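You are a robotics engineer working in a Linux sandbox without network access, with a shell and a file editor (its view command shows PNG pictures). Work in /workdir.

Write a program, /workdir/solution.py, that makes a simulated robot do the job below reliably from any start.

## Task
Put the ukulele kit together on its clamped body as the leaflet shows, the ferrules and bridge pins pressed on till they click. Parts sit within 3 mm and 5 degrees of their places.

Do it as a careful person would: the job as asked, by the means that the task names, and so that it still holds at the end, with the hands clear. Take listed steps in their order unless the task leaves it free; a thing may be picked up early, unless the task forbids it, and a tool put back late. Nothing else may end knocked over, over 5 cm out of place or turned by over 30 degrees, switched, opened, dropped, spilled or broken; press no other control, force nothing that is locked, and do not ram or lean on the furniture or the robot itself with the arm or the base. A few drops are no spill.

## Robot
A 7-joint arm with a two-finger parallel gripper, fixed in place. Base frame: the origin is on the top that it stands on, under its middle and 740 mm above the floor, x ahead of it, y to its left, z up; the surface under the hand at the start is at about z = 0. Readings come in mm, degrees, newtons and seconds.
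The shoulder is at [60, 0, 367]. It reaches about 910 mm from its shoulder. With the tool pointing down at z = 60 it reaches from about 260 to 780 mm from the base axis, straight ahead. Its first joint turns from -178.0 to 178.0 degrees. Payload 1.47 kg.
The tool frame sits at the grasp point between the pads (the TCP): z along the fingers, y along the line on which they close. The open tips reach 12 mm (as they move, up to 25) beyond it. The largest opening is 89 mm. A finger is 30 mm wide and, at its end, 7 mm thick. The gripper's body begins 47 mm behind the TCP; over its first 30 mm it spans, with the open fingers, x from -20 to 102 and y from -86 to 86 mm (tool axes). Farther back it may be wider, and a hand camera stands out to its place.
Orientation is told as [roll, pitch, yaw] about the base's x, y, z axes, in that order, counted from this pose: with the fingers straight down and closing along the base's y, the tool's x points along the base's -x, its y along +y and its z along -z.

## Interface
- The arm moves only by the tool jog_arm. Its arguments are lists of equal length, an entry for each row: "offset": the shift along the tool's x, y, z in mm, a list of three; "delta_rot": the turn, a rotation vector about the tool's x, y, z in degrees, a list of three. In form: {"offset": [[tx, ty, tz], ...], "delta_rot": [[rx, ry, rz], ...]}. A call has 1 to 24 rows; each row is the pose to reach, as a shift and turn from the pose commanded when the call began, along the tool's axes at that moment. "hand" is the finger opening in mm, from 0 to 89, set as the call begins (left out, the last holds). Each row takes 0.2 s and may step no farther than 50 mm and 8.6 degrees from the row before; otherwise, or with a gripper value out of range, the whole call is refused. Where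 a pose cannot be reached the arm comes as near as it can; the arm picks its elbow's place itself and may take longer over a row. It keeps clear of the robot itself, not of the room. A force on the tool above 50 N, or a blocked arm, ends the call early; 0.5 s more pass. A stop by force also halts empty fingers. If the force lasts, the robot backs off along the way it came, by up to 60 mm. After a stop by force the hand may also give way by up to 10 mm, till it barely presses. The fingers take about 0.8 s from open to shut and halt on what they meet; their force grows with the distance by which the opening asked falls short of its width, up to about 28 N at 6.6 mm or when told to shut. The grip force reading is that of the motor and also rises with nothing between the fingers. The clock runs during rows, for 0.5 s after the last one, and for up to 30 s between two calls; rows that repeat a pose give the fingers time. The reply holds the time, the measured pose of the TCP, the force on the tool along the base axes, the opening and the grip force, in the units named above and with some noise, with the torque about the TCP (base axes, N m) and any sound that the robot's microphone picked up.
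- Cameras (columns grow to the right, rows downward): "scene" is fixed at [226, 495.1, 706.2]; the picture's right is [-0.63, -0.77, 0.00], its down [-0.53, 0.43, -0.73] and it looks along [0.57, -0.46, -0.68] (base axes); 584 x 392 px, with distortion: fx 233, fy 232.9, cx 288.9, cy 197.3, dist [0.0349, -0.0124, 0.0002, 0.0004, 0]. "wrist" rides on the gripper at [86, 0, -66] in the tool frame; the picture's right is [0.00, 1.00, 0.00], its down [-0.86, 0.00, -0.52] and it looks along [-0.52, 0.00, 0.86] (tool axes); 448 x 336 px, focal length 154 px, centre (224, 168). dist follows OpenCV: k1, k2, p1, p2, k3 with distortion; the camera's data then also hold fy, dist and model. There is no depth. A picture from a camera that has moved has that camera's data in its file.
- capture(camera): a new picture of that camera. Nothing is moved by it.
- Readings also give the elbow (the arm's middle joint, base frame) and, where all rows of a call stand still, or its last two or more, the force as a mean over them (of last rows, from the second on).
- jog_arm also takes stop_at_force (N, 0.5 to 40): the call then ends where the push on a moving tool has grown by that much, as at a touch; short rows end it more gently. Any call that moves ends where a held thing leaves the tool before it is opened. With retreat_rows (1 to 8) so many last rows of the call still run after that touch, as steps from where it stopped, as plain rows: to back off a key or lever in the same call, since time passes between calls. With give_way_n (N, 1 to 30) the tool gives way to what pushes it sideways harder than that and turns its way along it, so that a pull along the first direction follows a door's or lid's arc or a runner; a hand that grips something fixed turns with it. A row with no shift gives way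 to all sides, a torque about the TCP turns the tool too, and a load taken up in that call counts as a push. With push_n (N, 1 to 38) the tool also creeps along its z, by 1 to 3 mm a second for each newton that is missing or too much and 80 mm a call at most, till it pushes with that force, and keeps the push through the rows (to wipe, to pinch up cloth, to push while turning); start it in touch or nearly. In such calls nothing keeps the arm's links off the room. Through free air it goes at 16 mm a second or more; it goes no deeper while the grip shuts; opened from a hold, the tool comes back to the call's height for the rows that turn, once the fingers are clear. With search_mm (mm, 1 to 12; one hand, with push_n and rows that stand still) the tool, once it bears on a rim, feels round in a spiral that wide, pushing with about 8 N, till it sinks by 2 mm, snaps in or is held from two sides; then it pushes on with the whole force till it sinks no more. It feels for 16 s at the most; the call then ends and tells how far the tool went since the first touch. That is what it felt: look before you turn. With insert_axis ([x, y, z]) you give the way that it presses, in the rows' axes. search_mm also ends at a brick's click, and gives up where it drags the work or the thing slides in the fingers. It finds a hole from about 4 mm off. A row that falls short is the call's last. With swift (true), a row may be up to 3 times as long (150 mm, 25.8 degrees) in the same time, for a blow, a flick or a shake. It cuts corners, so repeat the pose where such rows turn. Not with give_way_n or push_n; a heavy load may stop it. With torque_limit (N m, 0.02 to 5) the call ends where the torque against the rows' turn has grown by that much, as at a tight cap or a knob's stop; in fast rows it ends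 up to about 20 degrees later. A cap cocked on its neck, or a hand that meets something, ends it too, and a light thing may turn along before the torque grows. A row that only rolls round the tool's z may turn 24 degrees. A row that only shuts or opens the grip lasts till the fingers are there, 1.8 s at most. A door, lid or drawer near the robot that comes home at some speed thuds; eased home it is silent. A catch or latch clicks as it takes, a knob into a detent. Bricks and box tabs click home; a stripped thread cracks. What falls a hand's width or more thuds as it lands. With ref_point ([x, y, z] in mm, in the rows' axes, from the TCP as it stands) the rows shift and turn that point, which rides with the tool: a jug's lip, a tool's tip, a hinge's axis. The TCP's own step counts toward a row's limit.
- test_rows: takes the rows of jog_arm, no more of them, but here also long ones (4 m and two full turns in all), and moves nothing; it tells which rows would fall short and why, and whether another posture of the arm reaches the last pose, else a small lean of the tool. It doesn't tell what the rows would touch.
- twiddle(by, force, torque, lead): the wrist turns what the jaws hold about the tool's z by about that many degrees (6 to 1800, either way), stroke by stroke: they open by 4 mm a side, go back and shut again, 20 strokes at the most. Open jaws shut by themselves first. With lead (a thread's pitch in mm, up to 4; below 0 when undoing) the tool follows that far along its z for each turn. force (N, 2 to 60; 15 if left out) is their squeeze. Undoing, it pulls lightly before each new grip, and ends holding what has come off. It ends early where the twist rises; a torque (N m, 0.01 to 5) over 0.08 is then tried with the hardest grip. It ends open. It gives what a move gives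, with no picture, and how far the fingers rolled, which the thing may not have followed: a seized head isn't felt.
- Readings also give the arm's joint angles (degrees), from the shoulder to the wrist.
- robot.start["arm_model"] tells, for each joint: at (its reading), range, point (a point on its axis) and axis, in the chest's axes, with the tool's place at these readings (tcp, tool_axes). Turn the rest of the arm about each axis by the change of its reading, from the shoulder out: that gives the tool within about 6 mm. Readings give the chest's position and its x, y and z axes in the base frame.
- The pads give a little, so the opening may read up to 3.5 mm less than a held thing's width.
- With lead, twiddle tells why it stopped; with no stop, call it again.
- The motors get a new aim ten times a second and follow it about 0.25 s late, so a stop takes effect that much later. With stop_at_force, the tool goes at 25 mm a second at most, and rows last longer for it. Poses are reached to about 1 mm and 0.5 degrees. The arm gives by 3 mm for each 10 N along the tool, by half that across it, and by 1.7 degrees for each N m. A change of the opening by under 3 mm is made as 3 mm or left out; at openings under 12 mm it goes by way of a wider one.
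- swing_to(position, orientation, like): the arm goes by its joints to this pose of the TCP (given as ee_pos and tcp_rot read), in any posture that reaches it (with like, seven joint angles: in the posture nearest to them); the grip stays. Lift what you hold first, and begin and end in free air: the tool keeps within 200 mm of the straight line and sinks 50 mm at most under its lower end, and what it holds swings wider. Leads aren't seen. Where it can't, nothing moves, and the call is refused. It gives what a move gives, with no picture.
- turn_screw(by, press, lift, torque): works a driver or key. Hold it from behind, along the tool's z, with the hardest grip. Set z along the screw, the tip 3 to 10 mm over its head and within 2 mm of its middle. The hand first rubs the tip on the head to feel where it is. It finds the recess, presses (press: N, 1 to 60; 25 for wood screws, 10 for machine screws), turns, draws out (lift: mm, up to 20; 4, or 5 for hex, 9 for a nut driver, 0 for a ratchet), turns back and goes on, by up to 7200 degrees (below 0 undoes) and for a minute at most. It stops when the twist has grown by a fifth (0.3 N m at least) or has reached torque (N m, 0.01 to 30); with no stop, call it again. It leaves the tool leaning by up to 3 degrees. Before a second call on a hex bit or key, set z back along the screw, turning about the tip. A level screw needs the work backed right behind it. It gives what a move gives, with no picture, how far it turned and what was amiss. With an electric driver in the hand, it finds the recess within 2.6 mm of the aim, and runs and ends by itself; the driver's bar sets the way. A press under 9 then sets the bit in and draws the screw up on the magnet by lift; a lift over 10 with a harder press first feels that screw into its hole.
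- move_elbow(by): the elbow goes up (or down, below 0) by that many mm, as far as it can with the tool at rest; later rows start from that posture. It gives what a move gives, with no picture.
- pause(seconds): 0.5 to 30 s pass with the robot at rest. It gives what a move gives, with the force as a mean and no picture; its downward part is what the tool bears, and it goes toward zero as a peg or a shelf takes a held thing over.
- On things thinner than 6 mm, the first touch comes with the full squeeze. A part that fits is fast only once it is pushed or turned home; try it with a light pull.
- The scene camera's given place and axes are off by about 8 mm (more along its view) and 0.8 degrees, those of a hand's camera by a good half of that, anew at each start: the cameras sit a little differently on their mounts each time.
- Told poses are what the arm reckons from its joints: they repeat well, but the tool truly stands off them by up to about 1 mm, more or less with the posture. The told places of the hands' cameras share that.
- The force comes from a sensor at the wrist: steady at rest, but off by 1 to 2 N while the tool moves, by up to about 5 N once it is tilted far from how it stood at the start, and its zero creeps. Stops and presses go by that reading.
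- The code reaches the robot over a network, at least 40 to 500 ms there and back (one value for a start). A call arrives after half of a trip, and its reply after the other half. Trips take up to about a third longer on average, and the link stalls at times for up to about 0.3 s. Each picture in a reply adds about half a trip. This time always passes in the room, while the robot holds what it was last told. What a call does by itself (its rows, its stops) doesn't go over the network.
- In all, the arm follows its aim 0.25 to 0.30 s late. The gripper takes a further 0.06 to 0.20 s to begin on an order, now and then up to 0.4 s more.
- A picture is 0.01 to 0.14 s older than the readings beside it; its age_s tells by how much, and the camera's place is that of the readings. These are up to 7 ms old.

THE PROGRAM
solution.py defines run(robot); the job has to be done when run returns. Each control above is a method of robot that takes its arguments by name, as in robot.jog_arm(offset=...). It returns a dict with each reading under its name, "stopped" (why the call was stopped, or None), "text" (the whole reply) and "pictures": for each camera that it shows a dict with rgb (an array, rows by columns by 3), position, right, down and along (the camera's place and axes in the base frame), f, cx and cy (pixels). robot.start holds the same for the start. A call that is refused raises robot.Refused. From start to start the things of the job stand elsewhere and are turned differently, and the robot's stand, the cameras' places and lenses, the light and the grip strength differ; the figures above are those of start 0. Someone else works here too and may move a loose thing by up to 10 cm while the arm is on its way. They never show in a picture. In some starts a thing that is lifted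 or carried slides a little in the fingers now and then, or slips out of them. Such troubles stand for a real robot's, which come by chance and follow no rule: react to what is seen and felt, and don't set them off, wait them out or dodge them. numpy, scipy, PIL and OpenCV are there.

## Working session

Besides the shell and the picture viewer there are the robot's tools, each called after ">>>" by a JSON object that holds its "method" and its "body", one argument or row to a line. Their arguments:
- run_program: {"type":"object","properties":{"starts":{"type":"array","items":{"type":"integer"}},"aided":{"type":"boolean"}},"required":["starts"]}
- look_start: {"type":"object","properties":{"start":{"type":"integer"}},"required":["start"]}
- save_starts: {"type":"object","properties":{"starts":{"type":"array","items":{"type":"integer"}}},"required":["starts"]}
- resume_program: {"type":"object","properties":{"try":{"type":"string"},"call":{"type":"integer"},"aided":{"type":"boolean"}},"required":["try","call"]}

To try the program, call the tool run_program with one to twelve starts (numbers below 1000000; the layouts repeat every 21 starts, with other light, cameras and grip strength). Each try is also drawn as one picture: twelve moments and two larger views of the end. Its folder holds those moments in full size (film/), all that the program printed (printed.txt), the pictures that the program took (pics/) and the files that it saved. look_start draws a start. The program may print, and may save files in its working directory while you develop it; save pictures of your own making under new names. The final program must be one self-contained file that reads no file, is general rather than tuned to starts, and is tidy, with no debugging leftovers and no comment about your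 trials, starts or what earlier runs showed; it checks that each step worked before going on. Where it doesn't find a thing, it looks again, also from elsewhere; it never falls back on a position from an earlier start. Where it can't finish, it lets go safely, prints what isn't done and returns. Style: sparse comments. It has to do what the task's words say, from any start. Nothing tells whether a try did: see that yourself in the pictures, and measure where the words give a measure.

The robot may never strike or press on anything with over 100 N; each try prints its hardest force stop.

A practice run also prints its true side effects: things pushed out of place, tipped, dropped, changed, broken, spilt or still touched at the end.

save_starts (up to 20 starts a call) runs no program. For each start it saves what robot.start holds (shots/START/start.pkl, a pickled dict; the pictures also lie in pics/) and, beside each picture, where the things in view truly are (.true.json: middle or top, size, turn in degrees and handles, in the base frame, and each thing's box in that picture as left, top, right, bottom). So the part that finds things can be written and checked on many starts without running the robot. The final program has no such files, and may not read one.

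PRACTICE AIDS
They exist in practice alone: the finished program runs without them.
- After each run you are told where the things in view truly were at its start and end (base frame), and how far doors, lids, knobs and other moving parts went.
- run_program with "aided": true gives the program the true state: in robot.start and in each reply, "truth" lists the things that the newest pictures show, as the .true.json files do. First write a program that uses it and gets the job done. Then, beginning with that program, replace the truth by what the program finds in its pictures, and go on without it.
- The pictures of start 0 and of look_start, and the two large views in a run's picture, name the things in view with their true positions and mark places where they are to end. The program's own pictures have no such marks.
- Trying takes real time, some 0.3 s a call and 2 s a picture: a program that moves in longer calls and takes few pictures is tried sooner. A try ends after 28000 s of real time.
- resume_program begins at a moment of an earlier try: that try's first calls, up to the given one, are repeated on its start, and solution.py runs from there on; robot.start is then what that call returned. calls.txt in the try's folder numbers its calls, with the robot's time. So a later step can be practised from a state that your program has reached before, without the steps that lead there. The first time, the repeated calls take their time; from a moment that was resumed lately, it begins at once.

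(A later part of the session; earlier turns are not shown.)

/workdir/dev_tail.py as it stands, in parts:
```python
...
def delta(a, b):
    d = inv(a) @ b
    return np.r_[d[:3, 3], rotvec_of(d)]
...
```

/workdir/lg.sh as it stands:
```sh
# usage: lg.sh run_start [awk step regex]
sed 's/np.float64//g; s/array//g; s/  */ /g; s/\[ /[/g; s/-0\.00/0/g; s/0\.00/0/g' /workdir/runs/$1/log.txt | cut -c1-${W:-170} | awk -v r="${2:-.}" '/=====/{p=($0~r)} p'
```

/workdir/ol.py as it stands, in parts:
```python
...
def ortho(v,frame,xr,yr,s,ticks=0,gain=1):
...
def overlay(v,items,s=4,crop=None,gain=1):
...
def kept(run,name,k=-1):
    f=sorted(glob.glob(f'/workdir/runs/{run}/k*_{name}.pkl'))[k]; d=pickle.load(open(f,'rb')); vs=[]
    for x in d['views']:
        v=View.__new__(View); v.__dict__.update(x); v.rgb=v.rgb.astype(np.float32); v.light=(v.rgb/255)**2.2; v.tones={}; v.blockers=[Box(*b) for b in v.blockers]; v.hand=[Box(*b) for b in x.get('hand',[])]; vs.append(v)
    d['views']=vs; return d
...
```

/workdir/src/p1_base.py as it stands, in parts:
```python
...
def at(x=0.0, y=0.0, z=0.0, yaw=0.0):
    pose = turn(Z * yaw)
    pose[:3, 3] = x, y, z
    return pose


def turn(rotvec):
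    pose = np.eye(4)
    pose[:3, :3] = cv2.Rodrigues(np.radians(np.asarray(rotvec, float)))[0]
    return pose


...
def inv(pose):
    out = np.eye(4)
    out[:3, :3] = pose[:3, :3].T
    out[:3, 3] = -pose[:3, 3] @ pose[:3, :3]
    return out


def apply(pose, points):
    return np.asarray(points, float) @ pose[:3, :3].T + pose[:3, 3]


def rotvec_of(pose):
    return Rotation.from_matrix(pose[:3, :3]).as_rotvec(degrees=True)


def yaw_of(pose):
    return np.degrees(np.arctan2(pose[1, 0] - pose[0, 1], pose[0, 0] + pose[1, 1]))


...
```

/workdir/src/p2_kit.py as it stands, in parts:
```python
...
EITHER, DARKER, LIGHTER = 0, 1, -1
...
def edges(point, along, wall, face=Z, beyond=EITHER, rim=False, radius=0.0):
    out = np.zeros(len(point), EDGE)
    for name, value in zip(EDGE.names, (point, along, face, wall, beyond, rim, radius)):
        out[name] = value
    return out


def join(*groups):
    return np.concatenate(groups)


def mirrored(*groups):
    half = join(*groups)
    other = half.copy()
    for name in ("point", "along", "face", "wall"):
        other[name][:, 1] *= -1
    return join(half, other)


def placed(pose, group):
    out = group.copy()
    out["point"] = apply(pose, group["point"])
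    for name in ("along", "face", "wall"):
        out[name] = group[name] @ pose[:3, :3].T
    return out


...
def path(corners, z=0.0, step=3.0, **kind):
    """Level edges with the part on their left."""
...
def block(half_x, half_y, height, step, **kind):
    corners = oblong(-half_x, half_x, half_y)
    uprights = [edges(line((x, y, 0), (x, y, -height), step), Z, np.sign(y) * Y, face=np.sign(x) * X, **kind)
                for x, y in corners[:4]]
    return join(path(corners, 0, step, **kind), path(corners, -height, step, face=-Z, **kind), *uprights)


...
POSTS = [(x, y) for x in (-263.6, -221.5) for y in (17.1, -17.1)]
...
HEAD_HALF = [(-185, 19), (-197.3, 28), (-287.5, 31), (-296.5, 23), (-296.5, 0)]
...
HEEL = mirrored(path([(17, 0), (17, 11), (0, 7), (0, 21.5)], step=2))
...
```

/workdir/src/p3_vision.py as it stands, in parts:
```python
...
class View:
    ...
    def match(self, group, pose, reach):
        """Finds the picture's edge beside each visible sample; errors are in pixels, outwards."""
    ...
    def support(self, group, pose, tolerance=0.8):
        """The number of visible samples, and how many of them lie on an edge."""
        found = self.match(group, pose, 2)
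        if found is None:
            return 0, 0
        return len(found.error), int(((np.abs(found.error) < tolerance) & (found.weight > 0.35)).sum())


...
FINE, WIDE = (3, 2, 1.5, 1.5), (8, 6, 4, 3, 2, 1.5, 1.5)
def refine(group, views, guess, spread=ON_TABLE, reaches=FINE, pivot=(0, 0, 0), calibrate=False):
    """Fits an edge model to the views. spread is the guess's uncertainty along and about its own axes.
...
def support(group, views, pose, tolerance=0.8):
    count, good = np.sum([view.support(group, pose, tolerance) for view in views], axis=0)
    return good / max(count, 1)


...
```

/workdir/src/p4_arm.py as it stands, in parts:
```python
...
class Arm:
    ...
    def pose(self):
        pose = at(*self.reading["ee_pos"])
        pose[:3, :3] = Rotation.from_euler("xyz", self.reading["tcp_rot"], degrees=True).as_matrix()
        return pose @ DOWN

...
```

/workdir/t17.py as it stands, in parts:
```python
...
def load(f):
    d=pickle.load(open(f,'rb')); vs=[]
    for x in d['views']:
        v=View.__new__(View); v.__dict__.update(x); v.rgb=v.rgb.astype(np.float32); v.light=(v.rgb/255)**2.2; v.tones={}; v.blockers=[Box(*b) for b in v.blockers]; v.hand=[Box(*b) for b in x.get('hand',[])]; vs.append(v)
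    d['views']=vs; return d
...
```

View /workdir/v/a.png

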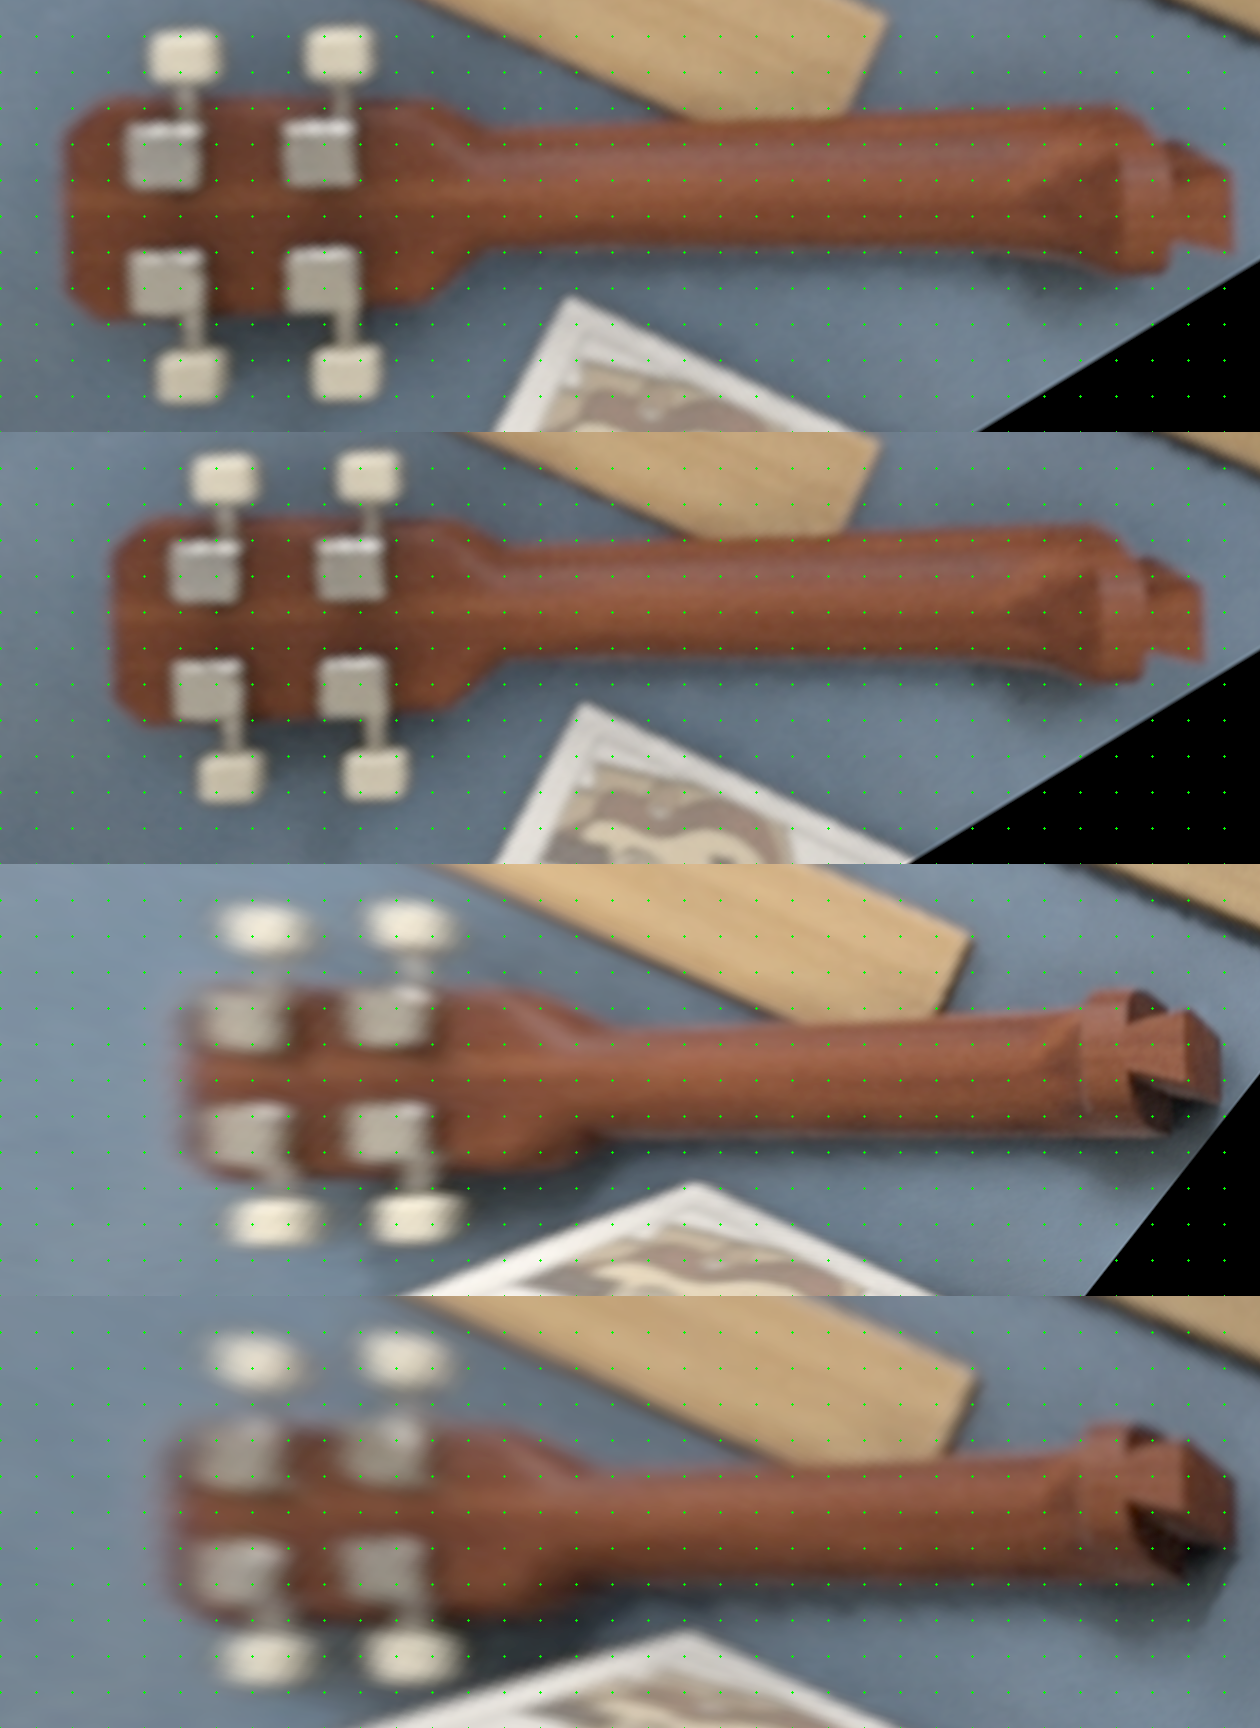

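```bash
cd /workdir; cat > t2.py <<'E'
from t17 import *
over=at(z=-40)@turn(X*180)@turn(Y*-1.53)
top=join(mirrored(path(HEAD_HALF,-7,2.5)),mirrored(path([(0, 21.5), (-178, 17.4)])),HEEL)
vs=kept('041_start15','largeneck',0)['views']+kept('041_start15','largeneck',1)['views']
P=pickle.load(open('neckdown.pkl','rb'))@inv(over); P=at(*P[:2,3],42.3,yaw_of(P))
f=refine(placed(over,top),vs,P,(5,5,.05,.05,.05,3),WIDE,(-140,0,0)); print(f.share,f.count,f.pose[:3,3],yaw_of(f.pose))
P=f.pose@over
def feat(name,g,pivot):
    r=refine(g,vs,P,(3,3,5,.01,.01,.01),(4,3,2,1.5,1.5),pivot); print(name,round(r.share,2),r.count,delta(P,r.pose)[:3],r.doubt[:3])
feat('headback',mirrored(path(HEAD_HALF[1:],-20,2.5,face=-Z)),(-240,0,0))
for x,y in POSTS:
    feat('key',placed(at(x+5,y/17.1*44.5,-18)@turn(X*180)@at(z=7),block(9,6.5,7,2.5,beyond=DARKER)),(x,y,0))
    feat('gear',placed(at(x,y,-27)@turn(X*180),block(9,8.5,7,2.5,beyond=DARKER)),(x,y,0))
feat('tail',mirrored(path([(17,0),(17,11),(0,7)],-40,2,face=-Z,rim=True)),(0,0,0))
feat('foot',mirrored(path([(0,7),(0,15),(-13,15)],-40,2,face=-Z,rim=True)),(0,0,0))
ims=[ortho(v,P@at(z=z),(-310,40),(-60,60),3.6,10,1.4) for v,z in ((vs[0],-25),(vs[2],-25))]
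ims.append(np.hstack([ortho(v,P@at(z=-40),(-50,37.5),(-40,40),3.6,10,1.4) for v in vs]))
cv2.imwrite('v/a.png',np.vstack(ims))
E
python3 t2.py
```

```text
0.6476578411405295 491 [477.85 -60.64  42.28] -158.79157418964462
headback 0.63 248 [3.2  1.79 1.41] [1.31 0.38 0.83]
key 0.34 112 [-0.71  3.86 -2.17] [1.37 0.49 0.98]
gear 0.39 120 [-1.53  3.92  0.6 ] [1.39 0.41 0.96]
key 0.44 112 [-1.87  6.31 -1.37] [1.39 0.26 1.07]
gear 0.38 120 [-0.23  4.36 -0.48] [1.41 0.31 0.97]
key 0.3 112 [-0.5   4.34 -1.69] [1.21 0.48 0.95]
gear 0.57 120 [-0.44  4.78 -0.41] [1.22 0.39 0.94]
key 0.36 112 [-0.54  6.45 -0.44] [1.24 0.24 0.98]
gear 0.36 120 [-0.65  4.3  -0.58] [1.24 0.29 0.93]
tail 0.63 99 [-0.58  4.44 -0.76] [0.43 0.41 1.  ]
foot 0.61 77 [ 0.74  1.66 -0.43] [0.52 0.45 1.09]
```

```bash
cd /workdir; cat > t2.py <<'E'
from t17 import *
over=at(z=-40)@turn(X*180)@turn(Y*-1.53)
vs=kept('041_start15','largeneck',0)['views']+kept('041_start15','largeneck',1)['views']
G={'face':mirrored(path(HEAD_HALF,-7,2.5)),'shaft':mirrored(path([(0, 21.5), (-178, 17.4)])),'back':mirrored(path(HEAD_HALF[1:],-20,2.5,face=-Z)),
 'tail':mirrored(path([(17,0),(17,11),(0,7)],-40,2,face=-Z,rim=True)),'foot':mirrored(path([(0,7),(0,15),(-13,15)],-40,2,face=-Z,rim=True))}
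for k,(x,y) in enumerate(POSTS):
    G[f'key{k}']=placed(at(x+4.5,y/17.1*44.5,-25.5)@turn(X*180),block(9,6.5,7,2.5,beyond=DARKER))
    G[f'gear{k}']=placed(at(x,y,-27)@turn(X*180),block(9,8.5,7,2.5,beyond=DARKER))
P=at(477.85,-60.64,42.28,-158.8)@at(y=-3)
f=refine(placed(over,join(*G.values())),vs,P,(5,5,3,5,1,3),WIDE,(-140,0,0)); print(f.share,f.count,f.pose[:3,3],rotvec_of(at(yaw=-yaw_of(f.pose))@f.pose),yaw_of(f.pose))
P=f.pose@over
for name,g in G.items():
    r=refine(g,vs,P,(3,3,5,.01,.01,.01),(3,2,1.5,1.5),g['point'].mean(0)); print(name,round(support(g,vs,P),2),round(r.share,2),r.count,delta(P,r.pose)[:3])
ims=[ortho(v,P@at(z=z),(-310,40),(-60,60),3.6,10,1.4) for v,z in ((vs[0],-25),)]
ims.append(np.hstack([ortho(v,P@at(z=-40),(-50,37.5),(-40,40),3.6,10,1.4) for v in vs]))
ims.append(np.hstack([overlay(v,[(join(*G.values()),P)],3,(210,150)) for v in vs[:2]]))
cv2.imwrite('v/a.png',np.vstack(ims))
E
python3 t2.py
```

```text
0.588500563697858 1774 [476.66 -54.51  41.51] [ 0.61 -0.34 -0.  ] -158.84413315345324
face 0.26 0.28 180 [ 1.94 -2.11 -5.  ]
shaft 0.53 0.93 236 [ 0.05 -0.86 -4.02]
back 0.67 0.8 248 [-1.59 -2.06  1.65]
tail 0.51 0.74 104 [0.04 0.2  0.92]
foot 0.22 0.78 80 [ 1.58 -0.46 -0.31]
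key0 0.25 0.36 112 [ 0.06 -1.63 -3.89]
gear0 0.38 0.41 120 [-1.08 -1.66 -1.57]
key1 0.46 0.46 112 [-0.78  0.64 -2.21]
gear1 0.33 0.38 120 [ 0.17 -1.32 -2.27]
key2 0.21 0.31 112 [ 0.37 -1.2  -3.19]
gear2 0.42 0.57 120 [ 0.11 -0.89 -2.32]
key3 0.47 0.38 112 [ 0.51  0.7  -1.32]
gear3 0.32 0.37 120 [-0.06 -1.44 -2.23]
```

View /workdir/v/a.png

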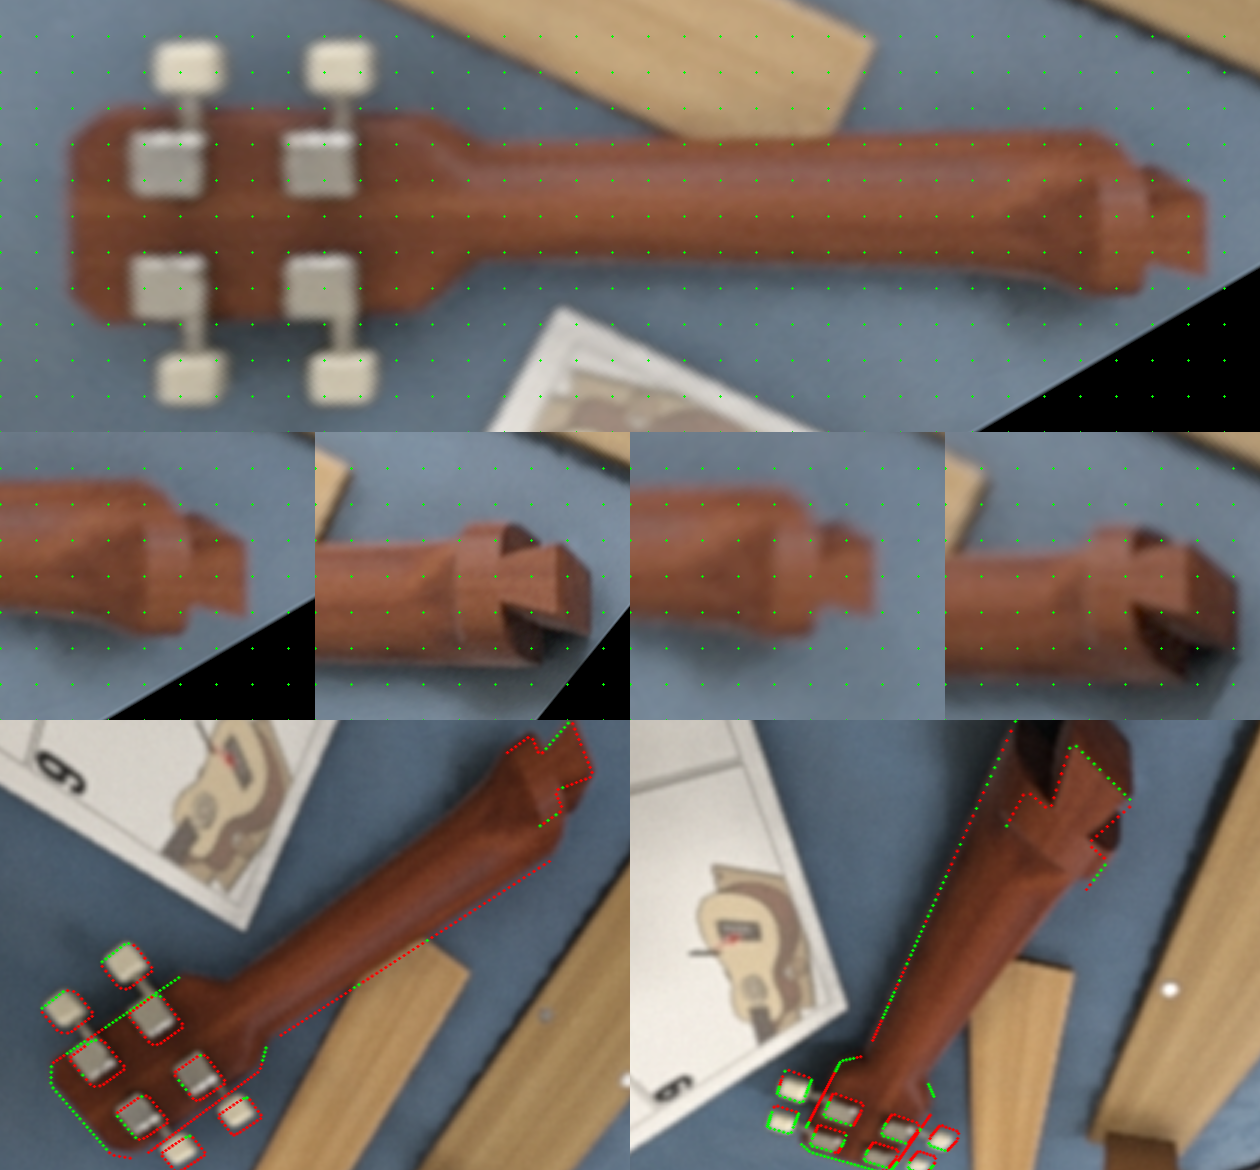

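```bash
cd /workdir; cat > t2.py <<'E'
from t17 import *
over=at(z=-40)@turn(X*180)@turn(Y*-1.53)
def model(p):
    G={}
    xs=np.arange(-175,-40,3.); 
    G['shaft']=join(*(edges([(x,0,p['zc']) for x in xs],X,Y,radius=s*(p['r0']+p['r1']*xs/178)) for s in (1,-1)))
    G['back']=mirrored(path([(x+p['bx']*(x<-280),y-p['by']*(y>0)) for x,y in HEAD_HALF[1:]],p['bz'],2.5,face=-Z))
    G['tail']=mirrored(path([(p['tx'],0),(p['tx'],p['ty']),(0,7),(0,p['fy'])],-40,2,face=-Z,rim=True))
    G['key']=join(*(placed(at(x+p['kx'],y/17.1*p['ky'],p['kz'])@turn(X*180),block(p['ka'],p['kb'],p['kh'],3.5,beyond=DARKER)) for x,y in POSTS))
    G['gear']=join(*(placed(at(x+p['gx'],y,p['gz'])@turn(X*180),block(p['ga'],p['gb'],p['gh'],3.5,beyond=DARKER)) for x,y in POSTS))
    return G
p=dict(zc=0,r0=21,r1=4,bx=1,by=2,bz=-19,tx=17,ty=11,fy=13,kx=5,ky=43.5,kz=-26,ka=8.5,kb=6,kh=6,gx=0,gz=-28,ga=9,gb=8,gh=7)
own=dict(zc='shaft',r0='shaft',r1='shaft',bx='back',by='back',bz='back',tx='tail',ty='tail',fy='tail',kx='key',ky='key',kz='key',ka='key',kb='key',kh='key',gx='gear',gz='gear',ga='gear',gb='gear',gh='gear')
data=[]
for s,c,yaw in ((15,(605,-6),-159),(3,(400,278),-99),(8,(434,414),-99),(11,(411,-406),130)):
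    vs=[v for k in (0,1) for v in kept(f'041_start{s}','largeneck',k)['views']]
    if s!=15: vs+=kept(f'041_start{s}','faceneck',0)['views']
    data.append([vs,at(*c,42.3,yaw)@at(140)])
def score(g): 
    t=0;n=0
    for vs,P in data:
        for v in vs:
            m=v.match(g,P@over,2)
            if m is not None: t+=(m.weight*np.exp(-(m.error/.7)**2)).sum(); n+=len(m.error)
    return t/n
for it in range(4):
    G=model(p)
    for d in data:
        f=refine(placed(over,join(*G.values())),d[0],d[1],(5,5,5,5,2,3),WIDE if it==0 else FINE,(-140,0,0)); d[1]=f.pose
        if it==3: print(round(f.share,2),f.count,apply(f.pose,(-140,0,-20)),rotvec_of(at(yaw=-yaw_of(f.pose))@f.pose),round(yaw_of(f.pose),1),{k:round(support(g,d[0],f.pose@over),2) for k,g in G.items()})
    for k in p:
        st=(1,.6,.4,.3)[it]
        p[k]=round(max((p[k]+e for e in (0,-st,st)),key=lambda x:score(model({**p,k:x})[own[k]])),1)
    print(p)
pickle.dump([d[1] for d in data],open('neckdown.pkl','wb'))
E
time python3 t2.py
```

```text
{'zc': -1, 'r0': 21, 'r1': 4, 'bx': 0, 'by': 1, 'bz': -19, 'tx': 18, 'ty': 11, 'fy': 13, 'kx': 6, 'ky': 43.5, 'kz': -26, 'ka': 7.5, 'kb': 5, 'kh': 5, 'gx': 1, 'gz': -27, 'ga': 9, 'gb': 8, 'gh': 6}
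{'zc': -1, 'r0': 21, 'r1': 4, 'bx': 0.6, 'by': 1.6, 'bz': -19.6, 'tx': 18, 'ty': 11.6, 'fy': 12.4, 'kx': 5.4, 'ky': 43.5, 'kz': -26.6, 'ka': 6.9, 'kb': 5, 'kh': 4.4, 'gx': 1, 'gz': -27, 'ga': 8.4, 'gb': 7.4, 'gh': 5.4}
{'zc': -1, 'r0': 21, 'r1': 4.4, 'bx': 1.0, 'by': 1.6, 'bz': -19.6, 'tx': 18, 'ty': 12.0, 'fy': 12.4, 'kx': 5.8, 'ky': 43.5, 'kz': -26.6, 'ka': 6.5, 'kb': 5.4, 'kh': 4.0, 'gx': 0.6, 'gz': -27.4, 'ga': 8.0, 'gb': 7.4, 'gh': 5.0}
0.86 1306 [607.83  -4.48  21.67] [ 1.17 -0.5   0.  ] -159.2 {'shaft': np.float64(0.86), 'back': np.float64(0.82), 'tail': np.float64(0.64), 'key': np.float64(0.91), 'gear': np.float64(0.81)}
0.84 1942 [400.18 281.85  21.13] [-1.45 -0.22 -0.  ] -99.1 {'shaft': np.float64(0.92), 'back': np.float64(0.74), 'tail': np.float64(0.48), 'key': np.float64(0.86), 'gear': np.float64(0.72)}
0.8 1868 [434.3  416.48  23.61] [-0.04 -0.88 -0.  ] -98.8 {'shaft': np.float64(0.61), 'back': np.float64(0.71), 'tail': np.float64(0.35), 'key': np.float64(0.75), 'gear': np.float64(0.82)}
0.83 1962 [ 412.87 -407.85   26.23] [-0.05  0.98  0.  ] 129.3 {'shaft': np.float64(0.81), 'back': np.float64(0.78), 'tail': np.float64(0.69), 'key': np.float64(0.94), 'gear': np.float64(0.82)}
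{'zc': -1.3, 'r0': 21, 'r1': 4.4, 'bx': 1.3, 'by': 1.6, 'bz': -19.6, 'tx': 18, 'ty': 12.0, 'fy': 12.7, 'kx': 6.1, 'ky': 43.2, 'kz': -26.6, 'ka': 6.2, 'kb': 5.4, 'kh': 3.7, 'gx': 0.9, 'gz': -27.4, 'ga': 7.7, 'gb': 7.7, 'gh': 4.7}
real	0m14.651s
user	0m18.053s
sys	0m0.084s
```

```bash
cd /workdir; for s in 17 19; do W=130 sh lg.sh 041_start$s '= fretboard' | grep -v 'straighten' | awk '/slide/{n++; if(n%8!=1) next} {print}' | sed -n '5,62p'; echo; done
```

```text
at [0.04 0 -0.23 -0.20 0.20 0.07] [0 -0.20 0.20]
closed 40.0 27.8 [0 0.10 0.20]
DEV drop carry [348.00 12.00 130]
TROUBLE it slipped out of the fingers
face 1.29 False False 0.53 317 [303.59 16.91 13.44] -133 0.0
face 1.24 False False 0.72 247 [313.63 21.25 12.44] -133 17.03
face 1.1 False False 0.46 281 [275.70 -14.11 13.62] -133 0.0
face 1.06 False False 0.2 307 [332.69 39.02 4.63] -133 0.0
face 1.35 False False 0.78 307 [312.58 15.87 21.49] -133 0.0
choose 8.64 (-55, 0, 4.6, 180, 37.5, 0, 0.0, None) 0 [11.00 296.00 41.00 216.00 0 0] True 
source 0.66 0.2 368 [2.42 -1.70 -1.42 0 0 0.45] [309.69 15.26 20.07]
at [0.82 1.06 -0.11 -0.10 -0.30 -0.06] [0 -0.60 0.30]
closed 0.0 22.5 [-0.40 0 0.40]
TROUBLE the fingers did not get hold of the fretboard
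face 1.29 False False 0.74 237 [317.43 9.11 14.68] 46 10.22
drag [162.23 163.04 0] [3.00 251.00 56.00 137.00 0 -10] [317.43 9.11 14.68]
touched -7.0
 slide 230.0 [310 14.70 34.50] [-0.60 0 3.40]
 !! 623.4 [] stopped in row 3: the force on the tool passed its limit at 50 N (the 8.0 [311.5, 17.1, 35.1]
 slide 210.0 [323.10 27.80 31.90] [-1.20 -0.90 3.60]
 slide 178.0 [347.20 51.40 31.80] [-0.60 -0.50 5.40]
 slide 146.0 [368.30 73.50 31.90] [-1.90 -1.70 4.70]
 slide 114.0 [390.60 96.50 32.10] [-0.90 -1.00 3.10]
 slide 82.0 [413.40 119.20 31.80] [-1.20 -1.50 4.90]
 slide 50.0 [436.10 142.30 32.20] [-1.40 -1.40 4.10]
 slide 18.0 [459.20 164.70 32.10] [-0.60 0.30 2.80]
face 1.56 False False 0.79 238 [455.30 146.54 5.38] -136 0.0
choose 1.52 (-55, 0, 4.6, 180, 37.5, 11, 1.4641000000000004, None) 0 [23.00 483.00 25.00 201.00 0 0] True 
source 0.76 0.55 368 [-6.67 1.39 4.76 0.29 2.00 -0.45] [461.07 150.17 10.14]
source 0.76 0.54 552 [0.33 -0.04 -0.02 -0.02 -0.03 -0.01] [460.80 149.98 10.11]
at [-0.60 0.27 -0.24 -0.13 -0.07 0.04] [-0.50 0.10 -0.10]
closed 0.0 23.2 [-0.60 0 -0.20]
TROUBLE the fingers did not get hold of the fretboard
face 1.36 False False 0.4 360 [459.39 148.29 8.03] -137 0.0
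face 1.04 False False 0.59 324 [436.14 125.68 20.17] -137 0.0
face 1.0 False False 0.48 364 [492.16 180.75 17.30] 45 6.16
face 0.82 False False 0.52 237 [423.18 116.49 13.15] 46 8.77
face 0.69 False False 0.53 34 [128.40 0.90 48.54] -95 0.0
face 0.68 False False 0.47 234 [410.69 135.35 16.19] 46 35.64
face 0.68 False False 0.54 314 [391.51 90.50 10.44] 46 5.92
choose 0.05 (-55, 0, 4.6, 180, 37.5, 0, 0.0, None) 0 [21.00 447.00 40 202.00 0 0] True 
source 0.57 0.38 325 [2.14 -0.33 0.65 0 0 0.21] [434.36 124.45 20.83]
TROUBLE the fretboard is not where it was
FAILED fretboard the fretboard is not where it was

at [-0.27 -0.19 0.65 -0.20 -0.10 0.37] [-0.20 -0.20 0.40]
closed 40.0 27.9 [0.10 -0.30 0.60]
DEV drop carry [212.00 241.40 129.50]
 !! 367.8 ['heard: thud'] 45.6 [212.0, 241.5, 129.4]
TROUBLE it slipped out of the fingers
face 1.79 False False 1.0 123 [228.29 240.91 10.26] -84 11.95
drag [-24.23 248.82 0] [47.00 239.00 51.00 253.00 0 -25.00] [228.29 240.91 10.26]
touched -0.3
 slide 250.0 [221.90 175.60 36.60] [-0.40 -1.10 3.60]
 slide 222.0 [218.80 203.60 34.80] [-1.10 0.10 1.40]
 slide 198.0 [217.50 227.80 33.30] [-0.60 -1.20 3.10]
 slide 170.0 [215.10 255.20 31.60] [-1.80 -2.10 5.00]
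 slide 150.0 [213.70 274.40 28.20] [0.10 -3.10 4.90]
 slide 122.0 [211.40 303.50 28.30] [-0.50 -0.10 0.10]
 slide 94.0 [208.20 331.80 28.00] [-0.40 -0.20 -0.10]
 slide 66.0 [206.00 359.20 28.00] [0 -2.70 3.90]
 slide 34.0 [203.00 392.00 28.20] [0 -2.80 4.10]
 slide 6.0 [200.70 419.50 27.90] [-0.20 -2.30 3.80]
face 1.05 False False 0.41 229 [242.09 335.99 28.58] 89 0.0
face 1.01 False False 0.43 248 [228.55 337.66 73.22] -92 31.4
face 1.0 False False 0.54 107 [239.89 340.46 5.96] -89 0.0
face 0.81 False False 0.22 321 [224.86 369.14 69.36] -86 0.0
face 1.1 False False 0.99 94 [238.36 292.36 13.07] -89 22.39
drag [-52.14 193.08 0] [53.00 284.00 51.00 267.00 0 -25.00] [238.36 292.36 13.07]
touched 0.0
 slide 184.0 [223.80 243.80 35.00] [-0.60 0.50 1.10]
 slide 160.0 [217.90 266.60 32.60] [-0.50 -1.90 4.30]
 slide 136.0 [211.80 288.80 28.80] [-1.00 -1.90 3.30]
 slide 108.0 [204.40 316.90 28.30] [0 0.20 0]
 slide 80.0 [197.80 344.20 28.40] [1.60 -2.40 4.20]
 slide 52.0 [190 370.90 28.00] [0.80 -2.10 3.90]
 slide 24.0 [183.10 398.10 28.00] [0.10 -1.10 3.00]
face 1.22 False False 0.68 179 [240.62 313.80 33.70] -90 46.47
face 1.1 False False 0.54 133 [238.52 342.12 6.99] -89 0.0
face 0.92 False False 0.32 185 [231.66 370.24 13.30] 95 0.0
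face 0.77 False False 0.27 239 [209.41 435.47 79.91] 112 30.81
face 1.31 False False 1.0 102 [236.79 296.86 11.70] -89 21.69
drag [-52.14 193.08 0] [53.00 289.00 48.00 107.00 0 10] [236.79 296.86 11.70]
touched 3.1
 slide 196.0 [233.20 234.10 36.50] [0.10 -1.00 3.50]
 slide 172.0 [227.30 257.40 35.20] [0.20 -0.30 2.40]
 slide 144.0 [220 283.30 34.00] [-0.80 -2.20 4.20]
 slide 116.0 [212.90 312.00 31.90] [0 -0.70 3.60]
 slide 88.0 [205.70 338.50 29.60] [-0.10 -1.00 3.30]
 slide 60.0 [198.20 366.50 28.30] [0.70 -1.40 3.30]
 slide 32.0 [190.40 394.50 26.90] [-0.60 -0.20 5.80]
face 1.56 False False 0.99 194 [223.31 338.01 9.25] -89 12.57
drag [-41.71 154.47 0] [60 319.00 47.00 120 0 10] [223.31 338.01 9.25]
touched 0.8
 slide 140.0 [216.20 294.80 33.10] [-0.60 -1.40 4.00]
 slide 112.0 [209.00 321.80 31.80] [0.40 -1.50 3.90]
 slide 84.0 [201.30 349.60 30.40] [0.50 -0.70 2.90]
 slide 52.0 [193.10 380.60 28.90] [0.90 -1.20 3.00]
 slide 24.0 [186.00 409.00 27.80] [0.80 -0.80 5.20]
face 1.19 False False 0.51 162 [216.73 458.44 8.99] -90 0.0
face 1.18 False False 0.6 198 [214.08 437.78 6.62] -90 0.0
face 1.17 False False 0.7 162 [209.92 408.75 11.51] 87 20.35
face 1.05 False False 0.53 203 [211.55 359.53 20.68] -88 18.67
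```

```bash
cd /workdir; ls; wc -l src/*; cat build.sh; cat dev_tail.py
```

```text
__pycache__
ba.py
body18.pkl
build.sh
dev_survey.py
dev_tail.py
e1.py
ed.py
exp1.py
exp2.py
exp3.py
exp4.py
exp5.py
exp6.py
exp7.py
exp8.py
exp9.py
f1.py
f2.py
f3.py
jig0.pkl
kin.py
lg.sh
lib0.py
lib1.py
meas.py
mont.py
neck18.pkl
neckdown.pkl
o1
o2
off.py
ol.py
pics
res.pkl
runs
sc.py
shots
solution.py
src
src_old1
src_old2
src_old3
src_old4
src_old5
src_old6
src_old7
start0
t1.py
t10.py
t11.py
t12.py
t13.py
t14.py
t15.py
t16.py
t17.py
t18.py
t19.py
t2.py
t20.py
t21.py
t3.py
t4.py
t5.py
t6.py
t7.py
t8.py
t9.py
t_hand.py
t_lathe.py
v
vis.py
   176 src/p1_base.py
   334 src/p2_kit.py
    29 src/p2b_steps.py
   290 src/p3_vision.py
   377 src/p4_arm.py
   376 src/p5_job.py
   676 src/p6_job.py
  2258 total
cd /workdir
FILES="src/p1_base.py src/p2_kit.py src/p2b_steps.py src/p3_vision.py src/p4_arm.py src/p5_job.py src/p6_job.py"
if [ "$1" = final ]; then cat $FILES | grep -v '#DEV' > solution.py
else cat $FILES dev_tail.py > solution.py; echo "ONLY = [${1}]" >> solution.py; echo "${2}" >> solution.py; fi
python3 -m py_compile solution.py && wc -l solution.py


import pickle, time
np.set_printoptions(suppress=True, precision=2, linewidth=220, floatmode="fixed")
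_kept = [0]
DEV = {}
_log = open('log.txt', 'w')
def note(*a):
    print(*[round(float(x), 2) if isinstance(x, (float, np.floating)) else x for x in a], flush=True, file=_log)
def delta(a, b):
    d = inv(a) @ b
    return np.r_[d[:3, 3], rotvec_of(d)]
def keep(name, views, **more):
    out = []
    for v in views:
        d = {k: x for k, x in v.__dict__.items() if k not in ("light", "rgb", "blockers", "hand", "tones")}
        d["rgb"] = v.rgb.astype(np.uint8); d["blockers"] = [tuple(b) for b in v.blockers]; d["hand"] = [tuple(b) for b in v.hand]
        out.append(d)
    _kept[0] += 1
    pickle.dump(dict(views=out, **more), open(f"k{_kept[0]:03d}_{name.replace(' ', '')}.pkl", "wb"))
def truth_in_hand(arm, held):
    t = _last.get("truth") or []
    if isinstance(t, dict): t = t.get("things", t)
    p = (arm.pose @ held)[:3, 3]
    near = [x for x in t if np.linalg.norm(np.array(x.get("centre", (0, 0, 0))) - p) < 25]
    return [(x["name"], apply(inv(arm.pose), x["centre"]), x.get("tilt"), x.get("foot_top_z")) for x in near], held[:3, 3]
_last = {}
_listen = Arm.listen
def _l(self, reading):
    if reading.get("pictures"): _last.update(reading)
    return _listen(self, reading)
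Arm.listen = _l
DROPS = {}
_rng = np.random.default_rng(int(time.time() * 1000) % 100000)
_pick = Job.pick
def _p(self, name, choice):
    part = self.thing(name)[0]
    _pick(self, name, choice)
    force_drop(self, name, part, DROPS.pop(name, None))
def force_drop(self, name, part, mode):
    arm = self.arm
    if mode == "tumble":
        grid = apply(self.body, [(x, y, -60) for x in range(-450, 401, 20) for y in range(-150, 100, 20)])
        rad = np.hypot(*(grid - SHOULDER)[:, :2].T)
        k = np.argmax(np.where(abs(rad - 450) < 130, box_distance(self.obstacles(), grid), -1))
        tilt = turn(X * 30) if part is NUT else turn(Y * 32)
        self.visit([(0, at(*grid[k][:2], 95, yaw) @ tilt @ DOWN) for yaw in range(0, 360, 20)], 5)
    elif mode == "carry":
        goal = at(z=40) @ self.seat([s for s in leaflet() if s.name == name][0]) @ inv(self.held)
        rows = arcs(arm.route(goal, self.obstacles(), self.points()))
        k = int(_rng.uniform(0, 0.9) * len(rows))
        arm.jog(rows[:k + 1])
    if mode:
        note("DEV drop", mode, arm.pose[:3, 3])
        arm.grasp = None; arm.fingers(min(89, arm.width + 6)); arm.grasp = 200; arm.wait()
Job.pick = _p
def truth_near(p):
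    t = _last.get("truth") or []
    return [(x["name"], x["centre"], x.get("yaw"), x.get("tilt")) for x in t if np.linalg.norm(np.array(x.get("centre", (0, 0, 0))) - p) < 32 and x["name"][:4] in ("bras", "brid", "bone")]
def truth_neck(seat):
    t = _last.get("truth") or []
    return [(x["centre"], x.get("yaw")) for x in t if x["name"] == "ukulele neck"]
_fit = Job.fit_part
def _f(self, step):
    if not DEV.get("go on"): return _fit(self, step)
    if step.base not in self.where or step.base in DEV.setdefault("failed", []):
        DEV["failed"].append(step.name); return
    try: _fit(self, step)
    except Trouble as t:
        print("FAILED", step.name, t); note("FAILED", step.name, t); DEV["failed"].append(step.name)
Job.fit_part = _f
```

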